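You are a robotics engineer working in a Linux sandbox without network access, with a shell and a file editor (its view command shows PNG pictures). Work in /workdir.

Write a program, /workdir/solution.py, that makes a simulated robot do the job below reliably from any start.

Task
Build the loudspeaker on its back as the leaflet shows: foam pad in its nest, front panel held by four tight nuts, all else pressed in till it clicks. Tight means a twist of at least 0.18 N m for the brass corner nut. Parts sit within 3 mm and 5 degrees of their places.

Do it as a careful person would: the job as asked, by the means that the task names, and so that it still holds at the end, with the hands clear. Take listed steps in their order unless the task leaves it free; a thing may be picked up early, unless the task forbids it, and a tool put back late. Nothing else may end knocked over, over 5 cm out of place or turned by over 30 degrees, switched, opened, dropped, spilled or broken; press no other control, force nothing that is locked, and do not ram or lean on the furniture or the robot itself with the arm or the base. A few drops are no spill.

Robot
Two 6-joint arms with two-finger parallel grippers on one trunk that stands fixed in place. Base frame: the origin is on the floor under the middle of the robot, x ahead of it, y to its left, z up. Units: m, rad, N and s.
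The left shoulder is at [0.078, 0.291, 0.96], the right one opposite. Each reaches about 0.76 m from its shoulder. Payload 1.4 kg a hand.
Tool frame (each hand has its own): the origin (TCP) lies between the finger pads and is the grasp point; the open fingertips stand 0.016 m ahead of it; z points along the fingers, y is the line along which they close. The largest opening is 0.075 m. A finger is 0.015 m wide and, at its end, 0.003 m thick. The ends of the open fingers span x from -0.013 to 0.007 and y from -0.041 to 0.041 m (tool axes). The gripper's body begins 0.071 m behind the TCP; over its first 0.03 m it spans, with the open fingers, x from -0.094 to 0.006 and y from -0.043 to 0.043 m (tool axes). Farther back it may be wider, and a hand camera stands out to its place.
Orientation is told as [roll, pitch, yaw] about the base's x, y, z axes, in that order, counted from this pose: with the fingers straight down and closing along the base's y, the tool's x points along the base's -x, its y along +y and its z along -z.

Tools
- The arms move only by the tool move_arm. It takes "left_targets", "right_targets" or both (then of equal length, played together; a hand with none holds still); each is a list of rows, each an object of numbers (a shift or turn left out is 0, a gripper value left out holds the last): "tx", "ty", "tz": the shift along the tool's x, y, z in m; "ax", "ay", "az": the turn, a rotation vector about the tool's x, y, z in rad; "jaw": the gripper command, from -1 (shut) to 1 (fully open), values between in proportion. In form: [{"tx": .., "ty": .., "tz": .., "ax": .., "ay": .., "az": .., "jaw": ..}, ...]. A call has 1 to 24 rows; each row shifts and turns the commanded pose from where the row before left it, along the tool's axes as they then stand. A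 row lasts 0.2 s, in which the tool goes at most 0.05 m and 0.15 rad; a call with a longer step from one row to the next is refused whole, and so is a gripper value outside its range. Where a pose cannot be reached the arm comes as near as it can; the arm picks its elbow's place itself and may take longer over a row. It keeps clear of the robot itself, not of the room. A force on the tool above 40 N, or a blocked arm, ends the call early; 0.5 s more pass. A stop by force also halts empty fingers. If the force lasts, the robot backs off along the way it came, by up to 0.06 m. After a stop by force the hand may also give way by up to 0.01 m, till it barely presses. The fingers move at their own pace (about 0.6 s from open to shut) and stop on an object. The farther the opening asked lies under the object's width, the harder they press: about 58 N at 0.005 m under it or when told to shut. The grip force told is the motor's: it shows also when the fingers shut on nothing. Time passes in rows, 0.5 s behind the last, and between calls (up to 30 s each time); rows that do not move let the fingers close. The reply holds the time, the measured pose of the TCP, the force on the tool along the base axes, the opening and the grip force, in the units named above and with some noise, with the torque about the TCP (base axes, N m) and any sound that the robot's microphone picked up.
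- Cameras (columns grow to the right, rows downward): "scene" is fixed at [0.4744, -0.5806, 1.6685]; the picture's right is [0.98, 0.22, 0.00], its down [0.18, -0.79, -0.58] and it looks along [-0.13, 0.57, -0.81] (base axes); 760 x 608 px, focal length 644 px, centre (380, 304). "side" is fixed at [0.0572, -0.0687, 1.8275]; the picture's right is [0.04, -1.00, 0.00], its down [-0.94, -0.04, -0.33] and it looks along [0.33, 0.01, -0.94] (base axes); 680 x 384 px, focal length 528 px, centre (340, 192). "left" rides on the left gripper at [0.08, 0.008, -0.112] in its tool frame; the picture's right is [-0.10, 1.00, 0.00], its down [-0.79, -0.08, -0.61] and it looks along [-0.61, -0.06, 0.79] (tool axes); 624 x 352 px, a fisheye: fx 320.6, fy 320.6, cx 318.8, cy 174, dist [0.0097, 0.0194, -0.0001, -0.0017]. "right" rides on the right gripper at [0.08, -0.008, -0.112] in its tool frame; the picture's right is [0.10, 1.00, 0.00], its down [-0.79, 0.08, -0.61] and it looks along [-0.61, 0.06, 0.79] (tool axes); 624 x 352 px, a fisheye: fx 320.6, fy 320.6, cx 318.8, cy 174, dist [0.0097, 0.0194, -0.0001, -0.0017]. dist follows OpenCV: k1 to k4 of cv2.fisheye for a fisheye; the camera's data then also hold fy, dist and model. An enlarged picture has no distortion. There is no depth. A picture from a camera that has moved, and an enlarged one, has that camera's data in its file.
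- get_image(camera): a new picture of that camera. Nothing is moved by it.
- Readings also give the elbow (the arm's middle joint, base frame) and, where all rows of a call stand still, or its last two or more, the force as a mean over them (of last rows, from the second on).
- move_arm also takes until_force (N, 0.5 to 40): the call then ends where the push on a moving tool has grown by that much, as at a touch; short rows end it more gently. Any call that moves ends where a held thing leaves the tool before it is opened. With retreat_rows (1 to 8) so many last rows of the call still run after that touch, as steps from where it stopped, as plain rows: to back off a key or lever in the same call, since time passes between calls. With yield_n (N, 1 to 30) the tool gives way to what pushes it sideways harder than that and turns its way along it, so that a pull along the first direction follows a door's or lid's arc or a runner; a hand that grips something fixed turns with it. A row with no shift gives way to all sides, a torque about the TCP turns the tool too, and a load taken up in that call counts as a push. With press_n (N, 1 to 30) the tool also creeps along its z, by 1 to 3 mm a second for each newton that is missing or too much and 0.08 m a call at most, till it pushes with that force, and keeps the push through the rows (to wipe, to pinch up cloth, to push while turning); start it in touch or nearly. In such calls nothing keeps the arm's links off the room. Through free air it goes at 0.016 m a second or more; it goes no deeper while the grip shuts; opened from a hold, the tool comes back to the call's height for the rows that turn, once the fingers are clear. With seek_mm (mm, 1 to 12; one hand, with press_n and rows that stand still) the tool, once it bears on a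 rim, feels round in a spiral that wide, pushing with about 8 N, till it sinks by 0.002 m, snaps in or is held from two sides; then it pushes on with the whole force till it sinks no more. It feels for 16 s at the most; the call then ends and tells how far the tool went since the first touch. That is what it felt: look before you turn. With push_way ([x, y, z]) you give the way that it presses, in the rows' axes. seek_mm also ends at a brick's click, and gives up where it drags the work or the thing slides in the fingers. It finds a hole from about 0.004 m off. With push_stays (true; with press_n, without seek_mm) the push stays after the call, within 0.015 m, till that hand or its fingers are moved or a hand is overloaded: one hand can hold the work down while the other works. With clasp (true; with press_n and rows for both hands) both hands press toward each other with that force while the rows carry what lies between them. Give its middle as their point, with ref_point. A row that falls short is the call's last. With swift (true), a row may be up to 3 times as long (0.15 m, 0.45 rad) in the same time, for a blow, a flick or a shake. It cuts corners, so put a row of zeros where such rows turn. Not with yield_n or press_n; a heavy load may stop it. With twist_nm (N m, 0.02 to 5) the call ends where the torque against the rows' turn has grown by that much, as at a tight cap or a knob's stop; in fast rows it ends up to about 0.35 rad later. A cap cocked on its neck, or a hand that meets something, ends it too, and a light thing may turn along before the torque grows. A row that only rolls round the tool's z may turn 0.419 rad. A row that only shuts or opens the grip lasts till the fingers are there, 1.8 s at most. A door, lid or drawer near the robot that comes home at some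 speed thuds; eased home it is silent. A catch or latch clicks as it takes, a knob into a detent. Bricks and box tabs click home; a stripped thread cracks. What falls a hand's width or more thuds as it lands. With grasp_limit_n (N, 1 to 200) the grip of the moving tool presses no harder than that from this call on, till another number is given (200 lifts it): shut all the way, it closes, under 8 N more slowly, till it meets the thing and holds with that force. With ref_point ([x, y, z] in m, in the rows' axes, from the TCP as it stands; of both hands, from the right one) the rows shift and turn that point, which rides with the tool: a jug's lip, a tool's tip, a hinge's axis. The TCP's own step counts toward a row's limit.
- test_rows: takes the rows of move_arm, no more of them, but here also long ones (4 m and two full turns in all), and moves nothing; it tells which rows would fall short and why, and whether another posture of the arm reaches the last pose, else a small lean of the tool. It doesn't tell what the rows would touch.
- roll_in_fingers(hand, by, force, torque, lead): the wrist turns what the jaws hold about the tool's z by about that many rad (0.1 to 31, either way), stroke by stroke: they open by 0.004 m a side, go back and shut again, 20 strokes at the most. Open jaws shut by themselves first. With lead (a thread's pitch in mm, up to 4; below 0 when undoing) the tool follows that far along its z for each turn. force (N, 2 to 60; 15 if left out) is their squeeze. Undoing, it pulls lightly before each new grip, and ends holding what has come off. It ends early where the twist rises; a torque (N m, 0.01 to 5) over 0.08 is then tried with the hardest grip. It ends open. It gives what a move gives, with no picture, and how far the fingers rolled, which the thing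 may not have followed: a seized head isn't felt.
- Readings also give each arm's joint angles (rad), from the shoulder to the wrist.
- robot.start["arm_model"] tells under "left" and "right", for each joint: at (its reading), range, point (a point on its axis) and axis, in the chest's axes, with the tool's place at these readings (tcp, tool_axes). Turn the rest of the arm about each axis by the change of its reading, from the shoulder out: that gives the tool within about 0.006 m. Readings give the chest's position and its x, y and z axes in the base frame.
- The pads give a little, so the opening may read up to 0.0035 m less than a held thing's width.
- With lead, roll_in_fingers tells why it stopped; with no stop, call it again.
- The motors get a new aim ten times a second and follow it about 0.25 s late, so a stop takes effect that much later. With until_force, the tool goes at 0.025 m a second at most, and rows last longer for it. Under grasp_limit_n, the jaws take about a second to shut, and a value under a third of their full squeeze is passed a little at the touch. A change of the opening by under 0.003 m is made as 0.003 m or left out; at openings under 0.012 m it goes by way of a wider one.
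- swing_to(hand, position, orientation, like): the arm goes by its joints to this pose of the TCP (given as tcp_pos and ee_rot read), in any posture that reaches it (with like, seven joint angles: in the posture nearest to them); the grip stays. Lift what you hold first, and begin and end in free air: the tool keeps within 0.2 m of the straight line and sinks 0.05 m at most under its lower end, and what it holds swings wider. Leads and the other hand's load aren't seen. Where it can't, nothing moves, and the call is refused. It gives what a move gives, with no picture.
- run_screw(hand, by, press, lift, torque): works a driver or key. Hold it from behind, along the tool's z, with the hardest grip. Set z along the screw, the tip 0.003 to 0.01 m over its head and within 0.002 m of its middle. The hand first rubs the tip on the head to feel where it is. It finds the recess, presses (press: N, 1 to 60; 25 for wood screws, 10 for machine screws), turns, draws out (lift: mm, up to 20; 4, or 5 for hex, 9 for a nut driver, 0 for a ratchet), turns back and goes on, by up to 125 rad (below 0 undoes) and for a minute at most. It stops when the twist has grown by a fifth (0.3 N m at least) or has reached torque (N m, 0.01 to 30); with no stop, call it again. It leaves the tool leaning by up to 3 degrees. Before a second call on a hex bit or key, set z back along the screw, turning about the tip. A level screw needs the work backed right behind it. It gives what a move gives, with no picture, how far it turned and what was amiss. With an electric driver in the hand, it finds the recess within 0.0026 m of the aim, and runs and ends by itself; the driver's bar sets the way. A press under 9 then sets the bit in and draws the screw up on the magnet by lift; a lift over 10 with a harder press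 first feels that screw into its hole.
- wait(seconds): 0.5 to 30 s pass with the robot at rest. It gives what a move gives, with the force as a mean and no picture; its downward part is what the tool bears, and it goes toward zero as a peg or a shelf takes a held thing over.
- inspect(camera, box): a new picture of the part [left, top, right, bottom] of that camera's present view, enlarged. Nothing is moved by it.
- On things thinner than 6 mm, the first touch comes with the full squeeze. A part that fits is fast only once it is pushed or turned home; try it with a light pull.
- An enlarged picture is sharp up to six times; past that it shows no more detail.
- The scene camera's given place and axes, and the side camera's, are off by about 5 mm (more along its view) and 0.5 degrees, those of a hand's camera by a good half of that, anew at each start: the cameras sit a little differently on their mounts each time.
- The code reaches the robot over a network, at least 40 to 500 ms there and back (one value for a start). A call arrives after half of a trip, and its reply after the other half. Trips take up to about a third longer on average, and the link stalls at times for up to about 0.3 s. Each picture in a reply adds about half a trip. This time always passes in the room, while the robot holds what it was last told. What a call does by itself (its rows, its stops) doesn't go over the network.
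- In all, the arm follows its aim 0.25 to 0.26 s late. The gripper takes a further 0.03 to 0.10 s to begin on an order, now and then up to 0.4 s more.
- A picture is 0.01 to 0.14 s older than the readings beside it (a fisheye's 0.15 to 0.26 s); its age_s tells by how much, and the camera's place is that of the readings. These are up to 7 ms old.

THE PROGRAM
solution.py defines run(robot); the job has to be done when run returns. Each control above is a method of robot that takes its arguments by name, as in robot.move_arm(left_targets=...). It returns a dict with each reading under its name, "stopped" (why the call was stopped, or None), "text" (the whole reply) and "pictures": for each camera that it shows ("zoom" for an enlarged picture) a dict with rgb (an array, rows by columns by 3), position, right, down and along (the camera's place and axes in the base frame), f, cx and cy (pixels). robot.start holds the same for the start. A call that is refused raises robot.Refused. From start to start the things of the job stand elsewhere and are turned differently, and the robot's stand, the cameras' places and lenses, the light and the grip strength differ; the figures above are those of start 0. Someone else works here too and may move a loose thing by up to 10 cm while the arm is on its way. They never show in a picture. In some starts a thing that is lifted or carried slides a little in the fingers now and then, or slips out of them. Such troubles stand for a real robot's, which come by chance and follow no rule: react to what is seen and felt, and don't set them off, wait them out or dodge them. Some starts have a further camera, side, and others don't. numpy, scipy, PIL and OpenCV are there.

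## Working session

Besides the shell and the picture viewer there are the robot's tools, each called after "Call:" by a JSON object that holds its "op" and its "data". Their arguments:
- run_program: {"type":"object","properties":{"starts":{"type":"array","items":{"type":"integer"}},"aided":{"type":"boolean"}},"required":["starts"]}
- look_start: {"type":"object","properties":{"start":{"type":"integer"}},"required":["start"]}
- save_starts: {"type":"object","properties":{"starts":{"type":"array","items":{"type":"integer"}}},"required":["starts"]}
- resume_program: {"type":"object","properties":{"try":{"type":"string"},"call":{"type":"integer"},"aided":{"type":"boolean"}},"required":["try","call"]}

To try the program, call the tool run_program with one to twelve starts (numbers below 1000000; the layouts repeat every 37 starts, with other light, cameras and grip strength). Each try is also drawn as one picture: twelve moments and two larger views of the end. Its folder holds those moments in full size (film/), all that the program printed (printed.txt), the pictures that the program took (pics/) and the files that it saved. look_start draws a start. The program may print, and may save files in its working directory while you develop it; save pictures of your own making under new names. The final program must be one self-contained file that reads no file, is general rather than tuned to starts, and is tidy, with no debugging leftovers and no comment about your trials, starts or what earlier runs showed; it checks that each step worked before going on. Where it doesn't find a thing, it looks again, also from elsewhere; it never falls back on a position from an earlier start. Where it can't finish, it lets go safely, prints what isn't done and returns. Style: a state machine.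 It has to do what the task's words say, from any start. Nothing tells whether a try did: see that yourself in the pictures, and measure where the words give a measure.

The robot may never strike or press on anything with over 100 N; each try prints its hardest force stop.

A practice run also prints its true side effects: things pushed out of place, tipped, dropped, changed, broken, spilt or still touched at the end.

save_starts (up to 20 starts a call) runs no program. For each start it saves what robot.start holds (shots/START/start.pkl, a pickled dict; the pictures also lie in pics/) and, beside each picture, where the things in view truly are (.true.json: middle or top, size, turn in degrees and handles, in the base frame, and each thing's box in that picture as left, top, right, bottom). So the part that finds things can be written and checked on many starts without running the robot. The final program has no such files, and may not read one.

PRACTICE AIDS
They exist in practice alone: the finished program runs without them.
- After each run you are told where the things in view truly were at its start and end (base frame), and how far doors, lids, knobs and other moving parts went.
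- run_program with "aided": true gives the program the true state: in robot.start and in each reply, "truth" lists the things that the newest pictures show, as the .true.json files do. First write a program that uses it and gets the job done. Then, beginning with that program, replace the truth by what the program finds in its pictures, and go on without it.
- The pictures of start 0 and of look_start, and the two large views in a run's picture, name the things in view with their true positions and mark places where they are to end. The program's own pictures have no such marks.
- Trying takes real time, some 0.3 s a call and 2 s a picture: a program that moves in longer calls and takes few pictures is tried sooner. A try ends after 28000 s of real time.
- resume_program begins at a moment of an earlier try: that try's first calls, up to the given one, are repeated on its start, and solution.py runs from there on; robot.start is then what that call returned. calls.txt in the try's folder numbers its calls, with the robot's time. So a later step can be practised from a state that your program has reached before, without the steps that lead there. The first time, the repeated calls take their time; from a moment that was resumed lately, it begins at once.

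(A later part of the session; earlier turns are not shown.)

Call:
{"op": "run_program", "data": {"starts": [125,128,129,132,133,135,136,113,114,121,122,126], "aided": true}}

```text
start 125: the program ran to its end; ended at 2306 s after 1094 calls; force stops 0; side effects: none; picture: runs/048_start125/film.png
truly, at the start (base frame, m): yellow foam pad middle [0.427, 0.399, 0.784], turned 29.0 degrees; cream front panel middle [0.376, 0.222, 0.789], turned -90.0 degrees; green crossover board middle [0.233, 0.423, 0.787], turned -98.0 degrees; blue capacitor middle [0.232, 0.245, 0.779], turned -52.0 degrees; brass corner nut middle [0.271, -0.086, 0.776], turned -90.0 degrees; brass corner nut middle [0.238, -0.132, 0.776], turned -42.0 degrees; brass corner nut middle [0.238, -0.183, 0.776], turned -104.0 degrees; brass corner nut middle [0.271, -0.26, 0.776], turned -90.0 degrees; woofer middle [0.456, -0.116, 0.803], turned -90.0 degrees; silver trim ring middle [0.456, -0.256, 0.775], turned -90.0 degrees; tweeter middle [0.276, -0.357, 0.775], turned 105.0 degrees; grey port tube middle [0.368, -0.396, 0.773], turned 92.0 degrees; grey port tube middle [0.337, -0.145, 0.784], turned -90.0 degrees; speaker cabinet middle [0.376, 0.044, 0.823], turned -90.0 degrees; speaker work board middle [0.376, 0.044, 0.773], turned -90.0 degrees; loudspeaker leaflet middle [0.628, -0.05, 0.893], turned -90.0 degrees
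truly, at the end (base frame, m): yellow foam pad middle [0.331, 0.049, 0.794], turned -90.0 degrees; cream front panel middle [0.376, 0.049, 0.86], turned -90.0 degrees; green crossover board middle [0.428, 0.049, 0.795], turned -90.0 degrees; blue capacitor middle [0.428, 0.03, 0.801], turned 60.0 degrees; brass corner nut middle [0.279, -0.008, 0.87], turned -96.0 degrees; brass corner nut middle [0.473, 0.106, 0.87], turned 151.0 degrees; brass corner nut middle [0.279, 0.106, 0.87], turned -99.0 degrees; brass corner nut middle [0.473, -0.008, 0.87], turned 143.0 degrees; woofer middle [0.34, 0.049, 0.856], turned -60.0 degrees; silver trim ring middle [0.34, 0.049, 0.873], turned -30.0 degrees; tweeter middle [0.446, 0.049, 0.865], turned -61.0 degrees; grey port tube middle [0.413, 0.093, 0.855], turned -157.0 degrees; grey port tube middle [0.413, 0.005, 0.855], turned -110.0 degrees; lighter trigger middle [0.515, 0.706, 0.788], slid to -0.0 (shut 0.0, open 0.003); coffee pot middle [0.57, -0.363, 0.805], turned 90.0 degrees
truly, parts that move: lighter trigger slides from 0 (shut) to 3 (open) mm: -0 at the start, -0 to -0 on the way, -0 at the end; music box lid turns from 0 (shut) to 100 (open) degrees: -0 at the start, -0 to -0 on the way, -0 at the end
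left: [] t 2306 cpu 185 mem 249 tube:INSERT:Trouble

start 128: the program ran to its end; ended at 2039 s after 1121 calls; force stops 0; side effects: none; picture: runs/048_start128/film.png
truly, at the start (base frame, m): yellow foam pad middle [0.551, 0.319, 0.784], turned -90.0 degrees; cream front panel middle [0.476, 0.172, 0.789], turned -90.0 degrees; green crossover board middle [0.441, 0.367, 0.785], turned 74.0 degrees; blue capacitor middle [0.336, 0.238, 0.779], turned -38.0 degrees; brass corner nut middle [0.371, -0.136, 0.776], turned -90.0 degrees; brass corner nut middle [0.371, -0.194, 0.776], turned -90.0 degrees; brass corner nut middle [0.365, -0.234, 0.776], turned 81.0 degrees; brass corner nut middle [0.371, -0.31, 0.776], turned -90.0 degrees; woofer middle [0.556, -0.166, 0.803], turned -90.0 degrees; silver trim ring middle [0.556, -0.306, 0.775], turned -90.0 degrees; tweeter middle [0.413, -0.129, 0.786], turned -53.0 degrees; grey port tube middle [0.339, -0.346, 0.785], turned -137.0 degrees; grey port tube middle [0.434, -0.321, 0.785], turned 41.0 degrees; speaker cabinet middle [0.476, -0.006, 0.823], turned -90.0 degrees; speaker work board middle [0.476, -0.006, 0.773], turned -90.0 degrees
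truly, at the end (base frame, m): yellow foam pad middle [0.429, -0.004, 0.794], turned -93.0 degrees; cream front panel middle [0.474, -0.007, 0.86], turned -93.0 degrees; green crossover board middle [0.526, -0.009, 0.795], turned -93.0 degrees; blue capacitor middle [0.525, -0.028, 0.801], turned 72.0 degrees; brass corner nut middle [0.375, -0.06, 0.87], turned -161.0 degrees; brass corner nut middle [0.574, 0.046, 0.87], turned -118.0 degrees; brass corner nut middle [0.38, 0.054, 0.87], turned 131.0 degrees; brass corner nut middle [0.568, -0.068, 0.87], turned -62.0 degrees; woofer middle [0.438, -0.005, 0.856], turned -62.0 degrees; silver trim ring middle [0.438, -0.005, 0.873], turned -47.0 degrees; tweeter middle [0.544, -0.01, 0.865], turned 169.0 degrees; grey port tube middle [0.513, 0.036, 0.855], turned -94.0 degrees; grey port tube middle [0.509, -0.052, 0.855], turned 128.0 degrees
truly, parts that move: lighter trigger slides from 0 (shut) to 3 (open) mm: -0 at the start, -0 to -0 on the way, -0 at the end; music box lid turns from 0 (shut) to 100 (open) degrees: -0 at the start, -0 to -0 on the way, -0 at the end
left: [] t 2039 cpu 155 mem 218

start 129: the program ran to its end; ended at 2628 s after 1162 calls; force stops 0; side effects: none; picture: runs/048_start129/film.png
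truly, at the start (base frame, m): yellow foam pad middle [0.48, 0.349, 0.784], turned -45.0 degrees; cream front panel middle [0.426, 0.172, 0.789], turned -90.0 degrees; green crossover board middle [0.291, 0.351, 0.785], turned 85.0 degrees; blue capacitor middle [0.356, 0.317, 0.779], turned -76.0 degrees; brass corner nut middle [0.321, -0.136, 0.776], turned -90.0 degrees; brass corner nut middle [0.321, -0.194, 0.776], turned -90.0 degrees; brass corner nut middle [0.322, -0.244, 0.776], turned 138.0 degrees; brass corner nut middle [0.321, -0.31, 0.776], turned -90.0 degrees; woofer middle [0.506, -0.166, 0.803], turned -90.0 degrees; silver trim ring middle [0.506, -0.306, 0.775], turned -90.0 degrees; tweeter middle [0.398, -0.146, 0.786], turned -90.0 degrees; grey port tube middle [0.431, -0.37, 0.785], turned 88.0 degrees; grey port tube middle [0.479, -0.382, 0.785], turned -171.0 degrees; speaker cabinet middle [0.426, -0.006, 0.823], turned -90.0 degrees; speaker work board middle [0.426, -0.006, 0.773], turned -90.0 degrees; loudspeaker leaflet middle [0.678, -0.1, 0.893], turned -90.0 degrees
truly, at the end (base frame, m): yellow foam pad middle [0.38, 0.002, 0.794], turned -90.0 degrees; cream front panel middle [0.424, 0.003, 0.86], turned -90.0 degrees; green crossover board middle [0.476, 0.003, 0.795], turned -90.0 degrees; blue capacitor middle [0.476, -0.016, 0.801], turned 75.0 degrees; brass corner nut middle [0.327, -0.054, 0.87], turned 107.0 degrees; brass corner nut middle [0.521, 0.059, 0.87], turned -57.0 degrees; brass corner nut middle [0.327, 0.06, 0.87], turned 179.0 degrees; brass corner nut middle [0.521, -0.055, 0.87], turned -60.0 degrees; woofer middle [0.388, 0.004, 0.856], turned -61.0 degrees; silver trim ring middle [0.388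, 0.004, 0.873], turned -15.0 degrees; tweeter middle [0.494, 0.003, 0.865], turned 149.0 degrees; grey port tube middle [0.46, -0.041, 0.855], turned -172.0 degrees; grey port tube middle [0.461, 0.047, 0.855], turned -159.0 degrees; lighter trigger middle [0.565, 0.656, 0.788], slid to -0.0 (shut 0.0, open 0.003)
truly, parts that move: lighter trigger slides from 0 (shut) to 3 (open) mm: -0 at the start, -0 to -0 on the way, -0 at the end; coffee mill crank turns from 0 (shut) to 360 (open) degrees: 0 at the start, 0 to 0 on the way, 0 at the end; music box lid turns from 0 (shut) to 100 (open) degrees: -0 at the start, -0 to -0 on the way, -0 at the end
left: [] t 2628 cpu 179 mem 214 tube:search

start 132: the program ran to its end; ended at 1958 s after 1070 calls; force stops 0; side effects: none; picture: runs/048_start132/film.png
truly, at the start (base frame, m): yellow foam pad middle [0.451, 0.269, 0.784], turned -90.0 degrees; cream front panel middle [0.376, 0.122, 0.789], turned -90.0 degrees; green crossover board middle [0.237, 0.301, 0.785], turned 114.0 degrees; blue capacitor middle [0.311, 0.283, 0.779], turned 126.0 degrees; brass corner nut middle [0.259, -0.188, 0.776], turned -28.0 degrees; brass corner nut middle [0.271, -0.244, 0.776], turned -90.0 degrees; brass corner nut middle [0.271, -0.302, 0.776], turned -90.0 degrees; brass corner nut middle [0.271, -0.36, 0.776], turned -90.0 degrees; woofer middle [0.456, -0.216, 0.803], turned -90.0 degrees; silver trim ring middle [0.456, -0.356, 0.775], turned -90.0 degrees; tweeter middle [0.316, -0.353, 0.786], turned 14.0 degrees; grey port tube middle [0.32, -0.413, 0.785], turned -91.0 degrees; grey port tube middle [0.236, -0.133, 0.785], turned -77.0 degrees; speaker cabinet middle [0.376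, -0.056, 0.823], turned -90.0 degrees; speaker work board middle [0.376, -0.056, 0.773], turned -90.0 degrees; loudspeaker leaflet middle [0.636, -0.141, 0.893], turned -88.0 degrees
truly, at the end (base frame, m): yellow foam pad middle [0.331, -0.056, 0.794], turned -91.0 degrees; cream front panel middle [0.376, -0.058, 0.86], turned -91.0 degrees; green crossover board middle [0.429, -0.059, 0.795], turned -91.0 degrees; blue capacitor middle [0.428, -0.078, 0.801], turned 29.0 degrees; brass corner nut middle [0.279, -0.113, 0.87], turned -47.0 degrees; brass corner nut middle [0.475, -0.003, 0.87], turned 145.0 degrees; brass corner nut middle [0.281, 0.001, 0.87], turned 140.0 degrees; brass corner nut middle [0.473, -0.117, 0.87], turned 10.0 degrees; woofer middle [0.34, -0.057, 0.856], turned -61.0 degrees; silver trim ring middle [0.34, -0.057, 0.873], turned -78.0 degrees; tweeter middle [0.446, -0.059, 0.865], turned 41.0 degrees; grey port tube middle [0.412, -0.102, 0.855], turned -156.0 degrees; grey port tube middle [0.414, -0.014, 0.855], turned -81.0 degrees; lighter trigger middle [0.515, 0.606, 0.788], slid to -0.0 (shut 0.0, open 0.003); candle lighter middle [0.513, 0.591, 0.772], turned -100.0 degrees; coffee pot middle [0.57, -0.463, 0.805], turned 90.0 degrees
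truly, parts that move: lighter trigger slides from 0 (shut) to 3 (open) mm: -0 at the start, -0 to -0 on the way, -0 at the end; music box lid turns from 0 (shut) to 100 (open) degrees: -0 at the start, -0 to -0 on the way, -0 at the end
left: [] t 1958 cpu 174 mem 276 nut:SCREW:Trouble

start 133: the program ran to its end; ended at 2213 s after 1091 calls; force stops 0; side effects: none; picture: runs/048_start133/film.png
truly, at the start (base frame, m): yellow foam pad middle [0.451, 0.369, 0.784], turned -90.0 degrees; cream front panel middle [0.376, 0.222, 0.789], turned -90.0 degrees; green crossover board middle [0.328, 0.42, 0.785], turned 4.0 degrees; blue capacitor middle [0.512, 0.417, 0.779], turned 0.0 degrees; brass corner nut middle [0.271, -0.086, 0.776], turned -90.0 degrees; brass corner nut middle [0.271, -0.144, 0.776], turned -90.0 degrees; brass corner nut middle [0.271, -0.202, 0.776], turned -90.0 degrees; brass corner nut middle [0.271, -0.26, 0.776], turned -90.0 degrees; woofer middle [0.456, -0.116, 0.803], turned -90.0 degrees; silver trim ring middle [0.456, -0.256, 0.775], turned -90.0 degrees; tweeter middle [0.333, -0.289, 0.786], turned 157.0 degrees; grey port tube middle [0.299, -0.15, 0.784], turned -158.0 degrees; grey port tube middle [0.255, -0.314, 0.784], turned -84.0 degrees; speaker cabinet middle [0.376, 0.044, 0.823], turned -90.0 degrees; speaker work board middle [0.376, 0.044, 0.773], turned -90.0 degrees; loudspeaker leaflet middle [0.646, -0.046, 0.893], turned -90.0 degrees
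truly, at the end (base frame, m): yellow foam pad middle [0.331, 0.043, 0.794], turned -90.0 degrees; cream front panel middle [0.377, 0.044, 0.86], turned -90.0 degrees; green crossover board middle [0.429, 0.043, 0.795], turned -91.0 degrees; blue capacitor middle [0.429, 0.024, 0.801], turned 74.0 degrees; brass corner nut middle [0.28, -0.013, 0.87], turned 98.0 degrees; brass corner nut middle [0.475, 0.1, 0.87], turned 159.0 degrees; brass corner nut middle [0.281, 0.101, 0.87], turned 140.0 degrees; brass corner nut middle [0.474, -0.014, 0.87], turned -62.0 degrees; woofer middle [0.341, 0.044, 0.856], turned -60.0 degrees; silver trim ring middle [0.341, 0.044, 0.873], turned -30.0 degrees; tweeter middle [0.447, 0.044, 0.865], turned -23.0 degrees; grey port tube middle [0.414, 0.0, 0.855], turned -159.0 degrees; grey port tube middle [0.414, 0.088, 0.855], turned -55.0 degrees; lighter trigger middle [0.515, 0.706, 0.788], slid to -0.0 (shut 0.0, open 0.003); coffee pot middle [0.57, -0.363, 0.805], turned 90.0 degrees
truly, parts that move: lighter trigger slides from 0 (shut) to 3 (open) mm: -0 at the start, -0 to -0 on the way, -0 at the end; music box lid turns from 0 (shut) to 100 (open) degrees: -0 at the start, -0 to -0 on the way, -0 at the end
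left: [] t 2213 cpu 169 mem 267 nut:PICK:OutOfReach nut:search tube:INSERT:Trouble

start 135: the program ran to its end; ended at 2338 s after 1282 calls; force stops 0; side effects: none; picture: runs/048_start135/film.png
truly, at the start (base frame, m): yellow foam pad middle [0.451, 0.319, 0.784], turned -90.0 degrees; cream front panel middle [0.376, 0.172, 0.789], turned -90.0 degrees; green crossover board middle [0.238, 0.328, 0.785], turned 179.0 degrees; blue capacitor middle [0.416, 0.374, 0.779], turned 97.0 degrees; brass corner nut middle [0.271, -0.136, 0.776], turned -90.0 degrees; brass corner nut middle [0.271, -0.194, 0.776], turned -90.0 degrees; brass corner nut middle [0.271, -0.252, 0.776], turned -90.0 degrees; brass corner nut middle [0.259, -0.285, 0.776], turned -92.0 degrees; woofer middle [0.456, -0.166, 0.803], turned -90.0 degrees; silver trim ring middle [0.456, -0.306, 0.775], turned -90.0 degrees; tweeter middle [0.343, -0.181, 0.786], turned 120.0 degrees; grey port tube middle [0.245, -0.356, 0.785], turned -94.0 degrees; grey port tube middle [0.296, -0.349, 0.785], turned -3.0 degrees; speaker cabinet middle [0.376, -0.006, 0.823], turned -90.0 degrees; speaker work board middle [0.376, -0.006, 0.773], turned -90.0 degrees; loudspeaker leaflet middle [0.628, -0.1, 0.893], turned -90.0 degrees
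truly, at the end (base frame, m): yellow foam pad middle [0.332, -0.007, 0.794], turned -90.0 degrees; cream front panel middle [0.377, -0.006, 0.86], turned -90.0 degrees; green crossover board middle [0.429, -0.006, 0.795], turned -90.0 degrees; blue capacitor middle [0.429, -0.025, 0.801], turned -91.0 degrees; brass corner nut middle [0.28, -0.064, 0.87], turned -89.0 degrees; brass corner nut middle [0.474, 0.051, 0.87], turned -58.0 degrees; brass corner nut middle [0.28, 0.05, 0.87], turned -45.0 degrees; brass corner nut middle [0.474, -0.063, 0.87], turned -99.0 degrees; woofer middle [0.341, -0.006, 0.856], turned 150.0 degrees; silver trim ring middle [0.341, -0.006, 0.873], turned -14.0 degrees; tweeter middle [0.447, -0.006, 0.865], turned 120.0 degrees; grey port tube middle [0.414, 0.038, 0.855], turned -175.0 degrees; grey port tube middle [0.414, -0.05, 0.855], turned -128.0 degrees; lighter trigger middle [0.515, 0.656, 0.788], slid to -0.0 (shut 0.0, open 0.003); candle lighter middle [0.513, 0.641, 0.772], turned -100.0 degrees; coffee pot middle [0.57, -0.413, 0.805], turned 90.0 degrees
truly, parts that move: lighter trigger slides from 0 (shut) to 3 (open) mm: -0 at the start, -0 to -0 on the way, -0 at the end; music box lid turns from 0 (shut) to 100 (open) degrees: -0 at the start, -0 to -0 on the way, -0 at the end
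left: [] t 2338 cpu 204 mem 260 capacitor:search capacitor:search capacitor:noway tube:INSERT:Trouble tube:INSERT:Trouble tube:INSERT:Trouble tube:INSERT:Trouble

start 136: the program ran to its end; ended at 2503 s after 1364 calls; force stops 0; side effects: none; picture: runs/048_start136/film.png
truly, at the start (base frame, m): yellow foam pad middle [0.601, 0.369, 0.784], turned -90.0 degrees; cream front panel middle [0.526, 0.222, 0.789], turned -90.0 degrees; green crossover board middle [0.383, 0.418, 0.785], turned -171.0 degrees; blue capacitor middle [0.512, 0.337, 0.779], turned 75.0 degrees; brass corner nut middle [0.421, -0.086, 0.776], turned -90.0 degrees; brass corner nut middle [0.421, -0.144, 0.776], turned -90.0 degrees; brass corner nut middle [0.421, -0.202, 0.776], turned -90.0 degrees; brass corner nut middle [0.421, -0.26, 0.776], turned -90.0 degrees; woofer middle [0.606, -0.116, 0.803], turned -90.0 degrees; silver trim ring middle [0.606, -0.256, 0.775], turned -90.0 degrees; tweeter middle [0.498, -0.096, 0.786], turned -90.0 degrees; grey port tube middle [0.507, -0.152, 0.785], turned -42.0 degrees; grey port tube middle [0.501, -0.3, 0.785], turned -134.0 degrees; speaker cabinet middle [0.526, 0.044, 0.823], turned -90.0 degrees; speaker work board middle [0.526, 0.044, 0.773], turned -90.0 degrees
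truly, at the end (base frame, m): yellow foam pad middle [0.484, 0.048, 0.794], turned 89.0 degrees; cream front panel middle [0.528, 0.046, 0.86], turned -90.0 degrees; green crossover board middle [0.58, 0.046, 0.795], turned -90.0 degrees; blue capacitor middle [0.58, 0.027, 0.801], turned 15.0 degrees; brass corner nut middle [0.431, -0.01, 0.87], turned -91.0 degrees; brass corner nut middle [0.626, 0.103, 0.87], turned -82.0 degrees; brass corner nut middle [0.432, 0.104, 0.87], turned -70.0 degrees; brass corner nut middle [0.625, -0.011, 0.87], turned -85.0 degrees; woofer middle [0.492, 0.047, 0.856], turned -61.0 degrees; silver trim ring middle [0.492, 0.047, 0.873], turned -60.0 degrees; tweeter middle [0.598, 0.046, 0.865], turned -90.0 degrees; grey port tube middle [0.564, 0.002, 0.855], turned -51.0 degrees; grey port tube middle [0.565, 0.09, 0.855], turned -98.0 degrees
truly, parts that move: lighter trigger slides from 0 (shut) to 3 (open) mm: -0 at the start, -0 to -0 on the way, -0 at the end
left: [] t 2503 cpu 183 mem 197 foam:INSERT:Trouble foam:INSERT:Trouble foam:INSERT:Trouble nut:INSERT:Stopped nut:search

start 113: the program ran to its end; ended at 2137 s after 1138 calls; force stops 0; side effects: none; picture: runs/048_start113/film.png
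truly, at the start (base frame, m): yellow foam pad middle [0.533, 0.358, 0.784], turned 113.0 degrees; cream front panel middle [0.476, 0.222, 0.789], turned -90.0 degrees; green crossover board middle [0.328, 0.375, 0.785], turned 123.0 degrees; blue capacitor middle [0.45, 0.416, 0.779], turned -21.0 degrees; brass corner nut middle [0.371, -0.086, 0.776], turned -90.0 degrees; brass corner nut middle [0.371, -0.144, 0.776], turned -90.0 degrees; brass corner nut middle [0.371, -0.202, 0.776], turned -90.0 degrees; brass corner nut middle [0.371, -0.26, 0.776], turned -90.0 degrees; woofer middle [0.556, -0.116, 0.803], turned -90.0 degrees; silver trim ring middle [0.556, -0.256, 0.775], turned -90.0 degrees; tweeter middle [0.411, -0.111, 0.786], turned -163.0 degrees; grey port tube middle [0.398, -0.329, 0.783], turned -10.0 degrees; grey port tube middle [0.452, -0.324, 0.785], turned -117.0 degrees; speaker cabinet middle [0.476, 0.044, 0.823], turned -90.0 degrees; speaker work board middle [0.476, 0.044, 0.773], turned -90.0 degrees
truly, at the end (base frame, m): yellow foam pad middle [0.433, 0.049, 0.794], turned 92.0 degrees; cream front panel middle [0.478, 0.053, 0.86], turned -88.0 degrees; green crossover board middle [0.531, 0.054, 0.795], turned -88.0 degrees; blue capacitor middle [0.531, 0.035, 0.801], turned 110.0 degrees; brass corner nut middle [0.384, -0.008, 0.87], turned 82.0 degrees; brass corner nut middle [0.574, 0.112, 0.87], turned -72.0 degrees; brass corner nut middle [0.38, 0.106, 0.87], turned 88.0 degrees; brass corner nut middle [0.578, -0.002, 0.87], turned -63.0 degrees; woofer middle [0.442, 0.051, 0.856], turned -59.0 degrees; silver trim ring middle [0.442, 0.051, 0.873], turned -42.0 degrees; tweeter middle [0.548, 0.055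, 0.865], turned 78.0 degrees; grey port tube middle [0.514, 0.098, 0.855], turned -164.0 degrees; grey port tube middle [0.517, 0.01, 0.855], turned -156.0 degrees
truly, parts that move: lighter trigger slides from 0 (shut) to 3 (open) mm: -0 at the start, -0 to -0 on the way, -0 at the end
left: [] t 2137 cpu 171 mem 219 nut:PICK:Lost nut:search

start 114: the program ran to its end; ended at 2084 s after 1113 calls; force stops 0; side effects: none; picture: runs/048_start114/film.png
truly, at the start (base frame, m): yellow foam pad middle [0.451, 0.319, 0.784], turned -90.0 degrees; cream front panel middle [0.376, 0.172, 0.789], turned -90.0 degrees; green crossover board middle [0.351, 0.365, 0.785], turned -125.0 degrees; blue capacitor middle [0.235, 0.19, 0.779], turned -96.0 degrees; brass corner nut middle [0.273, -0.112, 0.776], turned 5.0 degrees; brass corner nut middle [0.274, -0.177, 0.776], turned 151.0 degrees; brass corner nut middle [0.271, -0.252, 0.776], turned -90.0 degrees; brass corner nut middle [0.271, -0.31, 0.776], turned -90.0 degrees; woofer middle [0.456, -0.166, 0.803], turned -90.0 degrees; silver trim ring middle [0.456, -0.306, 0.775], turned -90.0 degrees; tweeter middle [0.338, -0.112, 0.786], turned 138.0 degrees; grey port tube middle [0.32, -0.359, 0.785], turned 28.0 degrees; grey port tube middle [0.297, -0.23, 0.785], turned 166.0 degrees; speaker cabinet middle [0.376, -0.006, 0.823], turned -90.0 degrees; speaker work board middle [0.376, -0.006, 0.773], turned -90.0 degrees; loudspeaker leaflet middle [0.632, -0.095, 0.893], turned -91.0 degrees
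truly, at the end (base frame, m): yellow foam pad middle [0.331, -0.01, 0.794], turned -89.0 degrees; cream front panel middle [0.377, -0.008, 0.86], turned -89.0 degrees; green crossover board middle [0.429, -0.007, 0.795], turned -89.0 degrees; blue capacitor middle [0.429, -0.026, 0.801], turned 61.0 degrees; brass corner nut middle [0.281, -0.067, 0.87], turned -149.0 degrees; brass corner nut middle [0.473, 0.051, 0.87], turned -178.0 degrees; brass corner nut middle [0.279, 0.047, 0.87], turned 23.0 degrees; brass corner nut middle [0.475, -0.063, 0.87], turned -75.0 degrees; woofer middle [0.341, -0.009, 0.856], turned -58.0 degrees; silver trim ring middle [0.341, -0.009, 0.873], turned -32.0 degrees; tweeter middle [0.447, -0.006, 0.865], turned 138.0 degrees; grey port tube middle [0.413, 0.037, 0.855], turned -112.0 degrees; grey port tube middle [0.414, -0.051, 0.855], turned -126.0 degrees; lighter trigger middle [0.515, 0.656, 0.788], slid to -0.0 (shut 0.0, open 0.003); candle lighter middle [0.513, 0.641, 0.772], turned -100.0 degrees; coffee pot middle [0.57, -0.413, 0.805], turned 90.0 degrees
truly, parts that move: lighter trigger slides from 0 (shut) to 3 (open) mm: -0 at the start, -0 to -0 on the way, -0 at the end
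left: [] t 2084 cpu 176 mem 268 nut:SCREW:Trouble

start 121: the program ran to its end; ended at 2609 s after 1243 calls; force stops 0; side effects: none; picture: runs/048_start121/film.png
truly, at the start (base frame, m): yellow foam pad middle [0.551, 0.269, 0.784], turned -90.0 degrees; cream front panel middle [0.476, 0.122, 0.789], turned -90.0 degrees; green crossover board middle [0.336, 0.301, 0.785], turned 78.0 degrees; blue capacitor middle [0.328, 0.211, 0.779], turned -33.0 degrees; brass corner nut middle [0.371, -0.161, 0.776], turned 164.0 degrees; brass corner nut middle [0.371, -0.244, 0.776], turned -90.0 degrees; brass corner nut middle [0.371, -0.302, 0.776], turned -90.0 degrees; brass corner nut middle [0.371, -0.36, 0.776], turned -90.0 degrees; woofer middle [0.556, -0.216, 0.803], turned -90.0 degrees; silver trim ring middle [0.556, -0.356, 0.775], turned -90.0 degrees; tweeter middle [0.33, -0.005, 0.786], turned -91.0 degrees; grey port tube middle [0.448, -0.271, 0.79], turned -90.0 degrees; grey port tube middle [0.495, -0.448, 0.78], turned -78.0 degrees; speaker cabinet middle [0.476, -0.056, 0.823], turned -90.0 degrees; speaker work board middle [0.476, -0.056, 0.773], turned -90.0 degrees
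truly, at the end (base frame, m): yellow foam pad middle [0.43, -0.055, 0.794], turned -92.0 degrees; cream front panel middle [0.475, -0.057, 0.86], turned -92.0 degrees; green crossover board middle [0.528, -0.059, 0.795], turned -92.0 degrees; blue capacitor middle [0.527, -0.078, 0.801], turned 118.0 degrees; brass corner nut middle [0.377, -0.111, 0.87], turned -11.0 degrees; brass corner nut middle [0.575, -0.004, 0.87], turned -90.0 degrees; brass corner nut middle [0.381, 0.003, 0.87], turned 158.0 degrees; brass corner nut middle [0.57, -0.118, 0.87], turned 81.0 degrees; woofer middle [0.439, -0.056, 0.856], turned 163.0 degrees; silver trim ring middle [0.439, -0.056, 0.873], turned -62.0 degrees; tweeter middle [0.545, -0.06, 0.865], turned -95.0 degrees; grey port tube middle [0.51, -0.102, 0.855], turned 149.0 degrees; grey port tube middle [0.514, -0.015, 0.855], turned -113.0 degrees
truly, parts that move: lighter trigger slides from 0 (shut) to 3 (open) mm: -0 at the start, -0 to -0 on the way, -0 at the end; music box lid turns from 0 (shut) to 100 (open) degrees: -0 at the start, -0 to -0 on the way, -0 at the end
left: [] t 2609 cpu 184 mem 206 foam:noway foam:noway woofer:INSERT:Stopped ring:INSERT:Stopped ring:search

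start 122: the program ran to its end; ended at 2682 s after 1419 calls; force stops 0; side effects: none; picture: runs/048_start122/film.png
truly, at the start (base frame, m): yellow foam pad middle [0.601, 0.369, 0.784], turned -90.0 degrees; cream front panel middle [0.526, 0.222, 0.789], turned -90.0 degrees; green crossover board middle [0.379, 0.425, 0.785], turned 92.0 degrees; blue capacitor middle [0.376, 0.145, 0.779], turned -79.0 degrees; brass corner nut middle [0.421, -0.086, 0.776], turned -90.0 degrees; brass corner nut middle [0.421, -0.144, 0.776], turned -90.0 degrees; brass corner nut middle [0.421, -0.202, 0.776], turned -90.0 degrees; brass corner nut middle [0.421, -0.26, 0.776], turned -90.0 degrees; woofer middle [0.606, -0.116, 0.803], turned -90.0 degrees; silver trim ring middle [0.606, -0.256, 0.775], turned -90.0 degrees; tweeter middle [0.471, -0.071, 0.786], turned -70.0 degrees; grey port tube middle [0.383, -0.32, 0.784], turned -162.0 degrees; grey port tube middle [0.448, -0.164, 0.784], turned -156.0 degrees; speaker cabinet middle [0.526, 0.044, 0.823], turned -90.0 degrees; speaker work board middle [0.526, 0.044, 0.773], turned -90.0 degrees
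truly, at the end (base frame, m): yellow foam pad middle [0.485, 0.04, 0.794], turned 90.0 degrees; cream front panel middle [0.528, 0.041, 0.86], turned -90.0 degrees; green crossover board middle [0.581, 0.04, 0.795], turned -90.0 degrees; blue capacitor middle [0.581, 0.021, 0.801], turned 91.0 degrees; brass corner nut middle [0.432, -0.017, 0.87], turned 117.0 degrees; brass corner nut middle [0.626, 0.098, 0.87], turned -102.0 degrees; brass corner nut middle [0.432, 0.097, 0.87], turned 158.0 degrees; brass corner nut middle [0.626, -0.016, 0.87], turned -104.0 degrees; woofer middle [0.492, 0.04, 0.856], turned -60.0 degrees; silver trim ring middle [0.492, 0.04, 0.873], turned -60.0 degrees; tweeter middle [0.598, 0.041, 0.865], turned -99.0 degrees; grey port tube middle [0.565, 0.085, 0.855], turned -72.0 degrees; grey port tube middle [0.566, -0.003, 0.855], turned 128.0 degrees
truly, parts that move: lighter trigger slides from 0 (shut) to 3 (open) mm: -0 at the start, -0 to -0 on the way, -0 at the end; music box lid turns from 0 (shut) to 100 (open) degrees: -0 at the start, -0 to -0 on the way, -0 at the end
left: [] t 2682 cpu 335 mem 296 crossover:PICK:Lost crossover:search crossover:PICK:Lost crossover:search crossover:search

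start 126: the program ran to its end; ended at 2468 s after 1296 calls; force stops 0; side effects: none; picture: runs/048_start126/film.png
truly, at the start (base frame, m): yellow foam pad middle [0.451, 0.319, 0.784], turned -90.0 degrees; cream front panel middle [0.376, 0.172, 0.789], turned -90.0 degrees; green crossover board middle [0.221, 0.354, 0.784], turned 21.0 degrees; blue capacitor middle [0.336, 0.287, 0.779], turned -154.0 degrees; brass corner nut middle [0.271, -0.136, 0.776], turned -90.0 degrees; brass corner nut middle [0.271, -0.194, 0.776], turned -90.0 degrees; brass corner nut middle [0.271, -0.252, 0.776], turned -90.0 degrees; brass corner nut middle [0.268, -0.307, 0.776], turned 175.0 degrees; woofer middle [0.456, -0.166, 0.803], turned -90.0 degrees; silver trim ring middle [0.456, -0.306, 0.775], turned -90.0 degrees; tweeter middle [0.348, -0.146, 0.786], turned -90.0 degrees; grey port tube middle [0.328, -0.306, 0.784], turned -143.0 degrees; grey port tube middle [0.303, -0.393, 0.78], turned -69.0 degrees; speaker cabinet middle [0.376, -0.006, 0.823], turned -90.0 degrees; speaker work board middle [0.376, -0.006, 0.773], turned -90.0 degrees; loudspeaker leaflet middle [0.64, -0.098, 0.893], turned -89.0 degrees
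truly, at the end (base frame, m): yellow foam pad middle [0.33, -0.004, 0.794], turned -89.0 degrees; cream front panel middle [0.376, -0.003, 0.86], turned -89.0 degrees; green crossover board middle [0.429, -0.002, 0.795], turned -88.0 degrees; blue capacitor middle [0.429, -0.021, 0.801], turned 46.0 degrees; brass corner nut middle [0.281, -0.063, 0.87], turned -75.0 degrees; brass corner nut middle [0.472, 0.056, 0.87], turned -69.0 degrees; brass corner nut middle [0.278, 0.051, 0.87], turned -43.0 degrees; brass corner nut middle [0.475, -0.058, 0.87], turned -48.0 degrees; woofer middle [0.511, -0.117, 0.809], turned -75.0 degrees; silver trim ring middle [0.456, -0.306, 0.775], turned -90.0 degrees; tweeter middle [0.446, -0.002, 0.865], turned -89.0 degrees; grey port tube middle [0.414, -0.046, 0.855], turned -126.0 degrees; grey port tube middle [0.412, 0.042, 0.855], turned 147.0 degrees; lighter trigger middle [0.516, 0.655, 0.788], slid to -0.0 (shut 0.0, open 0.003); coffee pot middle [0.57, -0.413, 0.805], turned 90.0 degrees; candle lighter middle [0.513, 0.641, 0.772], turned -100.0 degrees
truly, parts that move: lighter trigger slides from 0 (shut) to 3 (open) mm: -0 at the start, -0 to -0 on the way, -0 at the end
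left: ['woofer', 'ring'] t 2468 cpu 304 mem 262 nut:PICK:Stopped nut:search nut:INSERT:Stopped nut:INSERT:Trouble nut:STANCE:Lost tube:INSERT:Stopped tube:search tube:SET_DOWN:Stopped tube:search woofer:INSERT:Stopped woofer:search woofer:noway
```

```bash
cd /workdir && ls && ls runs | tail -30 && cat solution.py && wc -l src/*
```

```text
build.py
dev
pics
runs
shots
solution.py
src
src_043
src_044
src_046
src_047
start0
tools_sum.py
view
046_start88
046_start89
046_start90
046_start93
046_start94
046_start97
047_start100
047_start111
047_start112
047_start115
047_start116
047_start117
047_start118
047_start119
047_start120
047_start123
047_start124
047_start93
048_start113
048_start114
048_start121
048_start122
048_start125
048_start126
048_start128
048_start129
048_start132
048_start133
048_start135
048_start136
import sys,os; sys.path.insert(0,'/workdir/dev')
import harness
def run(robot):
    harness.main(robot,limit=22,stop=lambda b,s:harness.G.time>3800)
   139 src/10_math.py
   310 src/20_vision.py
   148 src/30_models.py
   453 src/40_arm.py
   248 src/50_scene.py
   231 src/55_find.py
   270 src/60_plan.py
   257 src/65_bench.py
   533 src/70_builder.py
     4 src/90_main.py
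  2593 total
```

```bash
cd /workdir && cat dev/sl && ls runs/048_start126 | head -30 && tail -60 runs/048_start126/log.txt | cut -c1-220
```

```text
#!/usr/bin/env python3
"""short log: sl RUN_START from_line to_line"""
import sys,re
L=open('/workdir/runs/%s/log.txt'%sys.argv[1]).read().split('\n')[int(sys.argv[2])-1:int(sys.argv[3])]; out=''
for l in L:
    l=l.strip(); w=l.split(); b=re.findall(r'\[([^\]]*)\]',l)
    if not w or re.search(r'stops so far: \d+$',l) or w[0] in('stock','haul','cal') or w[0].endswith(':'): continue
    m=re.match(r'^([A-Z_]+) (\w*) ?c(\d+) t(\d+)',l)
    if m: out+='\n%s c%s '%(m[1],m[3])
    elif w[0]=='rub': out+='r(%s|%s) '%(b[1],w[-1])
    elif w[0]=='cabinet' and b: out+='cab%s(%s) '%(w[1][1:4],b[0])
    elif w[0]=='push': out+='p%s(%s) '%(w[1],b[0])
    elif w[0]=='see': out+='see %s%s %s t%s e(%s) %s%s '%(w[2],w[3],w[4][1:],w[w.index('tilt')+1],b[1] if len(b)>1 else '',' '.join(x for x in w if re.match(r't\d',x)),w[-1])
    elif w[0]=='held': out+='held%s e(%s) %s%s '%(w[1][1:],b[1] if len(b)>1 else '',w[-2],w[-1])
    elif w[0]=='!': pass
    else: out+=l[:130]+' '
print(out)
calls.txt
ck0000.pkl
ck0054.pkl
ck0057.pkl
ck0066.pkl
ck0077.pkl
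ck0082.pkl
ck0091.pkl
ck0118.pkl
ck0131.pkl
ck0143.pkl
ck0153.pkl
ck0158.pkl
ck0167.pkl
ck0189.pkl
ck0193.pkl
ck0201.pkl
ck0220.pkl
ck0226.pkl
ck0231.pkl
ck0240.pkl
ck0266.pkl
ck0271.pkl
ck0275.pkl
ck0282.pkl
ck0288.pkl
ck0299.pkl
ck0302.pkl
ck0310.pkl
ck0312.pkl
SEARCH woofer c1252 t2343 u230 r3838
   search woofer 8 0.33[135.2 -109.5 38.5] 0.25[65.8 130.1 41.5] 0.25[222.9 177.8 28.2] 0.23[-7.6 132.9 37.6]
   stock cpu 5
LOOK woofer c1264 t2359 u236 r3860
   see woofer r 135/-10/-0 0.73 moved [1.7 -1.3 -0.1] 0.3deg tilt 62 err [-1.6 0.2 0.1] y-75 t62 #283
PLAN woofer c1267 t2373 u237 r3868
   plan failed no way to take the woofer to its place
LOOK woofer c1267 t2373 u241 r3872
   see woofer r 135/-10/0 0.73 moved [-0.0 -0.1 -1.3] 0.0deg tilt 62 err [-1.5 0.4 0.0] y-75 t62 #284
PLAN woofer c1269 t2379 u241 r3877
   plan failed no way to take the woofer to its place
LOOK woofer c1269 t2379 u245 r3881
   see woofer r 135/-10/-0 0.73 moved [-0.3 -0.2 -2.1] 0.1deg tilt 62 err [-1.2 0.5 0.9] y-75 t62 #285
PLAN woofer c1271 t2385 u246 r3886
   plan failed no way to take the woofer to its place
LOOK woofer c1271 t2385 u250 r3890
   see woofer r 135/-10/0 0.73 moved [0.0 0.1 -2.1] 0.0deg tilt 62 err [-1.2 0.4 0.8] y-75 t62 #286
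PLAN woofer c1273 t2392 u251 r3896
   plan failed no way to take the woofer to its place
LOOK woofer c1273 t2392 u255 r3900
   see woofer r 135/-10/0 0.73 moved [0.5 0.2 -1.2] 0.2deg tilt 62 err [-1.7 0.3 -0.2] y-75 t62 #287
PLAN woofer c1275 t2398 u256 r3905
   plan failed no way to take the woofer to its place
LOOK woofer c1275 t2398 u260 r3909
   see woofer r 135/-10/-0 0.72 moved [0.2 0.2 -1.0] 0.1deg tilt 62 err [-1.9 0.0 -0.3] y-75 t62 #288
PLAN woofer c1277 t2405 u261 r3915
   plan failed no way to take the woofer to its place
LOOK woofer c1277 t2405 u265 r3919
   see woofer r 135/-10/-0 0.73 moved [-0.8 0.1 -1.4] 0.2deg tilt 62 err [-1.1 -0.1 0.2] y-75 t62 #289
PLAN woofer c1279 t2411 u266 r3924
   plan failed no way to take the woofer to its place
LOOK woofer c1279 t2411 u269 r3927
   see woofer r 135/-10/0 0.73 moved [0.6 -0.7 -1.8] 0.1deg tilt 62 err [-1.6 0.5 0.6] y-75 t62 #290
PLAN woofer c1281 t2417 u270 r3932
   plan failed no way to take the woofer to its place
LOOK woofer c1281 t2417 u274 r3936
   see woofer r 135/-10/-0 0.72 moved [-0.4 0.2 -2.2] 0.1deg tilt 62 err [-1.3 0.3 0.9] y-75 t62 #291
PLAN woofer c1283 t2423 u275 r3941
   plan failed no way to take the woofer to its place
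LOOK woofer c1283 t2423 u279 r3945
   see woofer r 135/-10/0 0.73 moved [-0.7 0.4 -2.0] 0.0deg tilt 62 err [-0.6 -0.1 0.7] y-75 t62 #292
PLAN woofer c1285 t2429 u280 r3951
   plan failed no way to take the woofer to its place
LOOK woofer c1285 t2429 u284 r3955
   see woofer r 135/-10/0 0.72 moved [0.2 0.8 -1.9] 0.1deg tilt 62 err [-0.8 -0.9 0.6] y-75 t62 #293
PLAN woofer c1287 t2436 u285 r3961
   plan failed no way to take the woofer to its place
LOOK woofer c1287 t2436 u289 r3965
   see woofer r 135/-10/0 0.72 moved [0.5 0.0 -1.3] 0.1deg tilt 62 err [-1.3 -0.9 0.0] y-75 t62 #294
PLAN woofer c1289 t2442 u290 r3969
   plan failed no way to take the woofer to its place
LOOK woofer c1289 t2442 u294 r3974
   see woofer r 135/-10/-1 0.73 moved [0.3 -0.9 -1.3] 0.2deg tilt 62 err [-1.7 0.0 0.1] y-75 t62 #295
PLAN woofer c1291 t2449 u295 r3979
   plan failed no way to take the woofer to its place
LOOK woofer c1291 t2449 u299 r3983
   see woofer r 135/-10/-0 0.72 moved [-0.8 0.2 -2.1] 0.1deg tilt 62 err [-0.9 -0.1 0.9] y-75 t62 #296
PLAN woofer c1293 t2455 u300 r3988
   plan failed no way to take the woofer to its place
Not done: woofer, ring (no way to take the woofer to its place)
```

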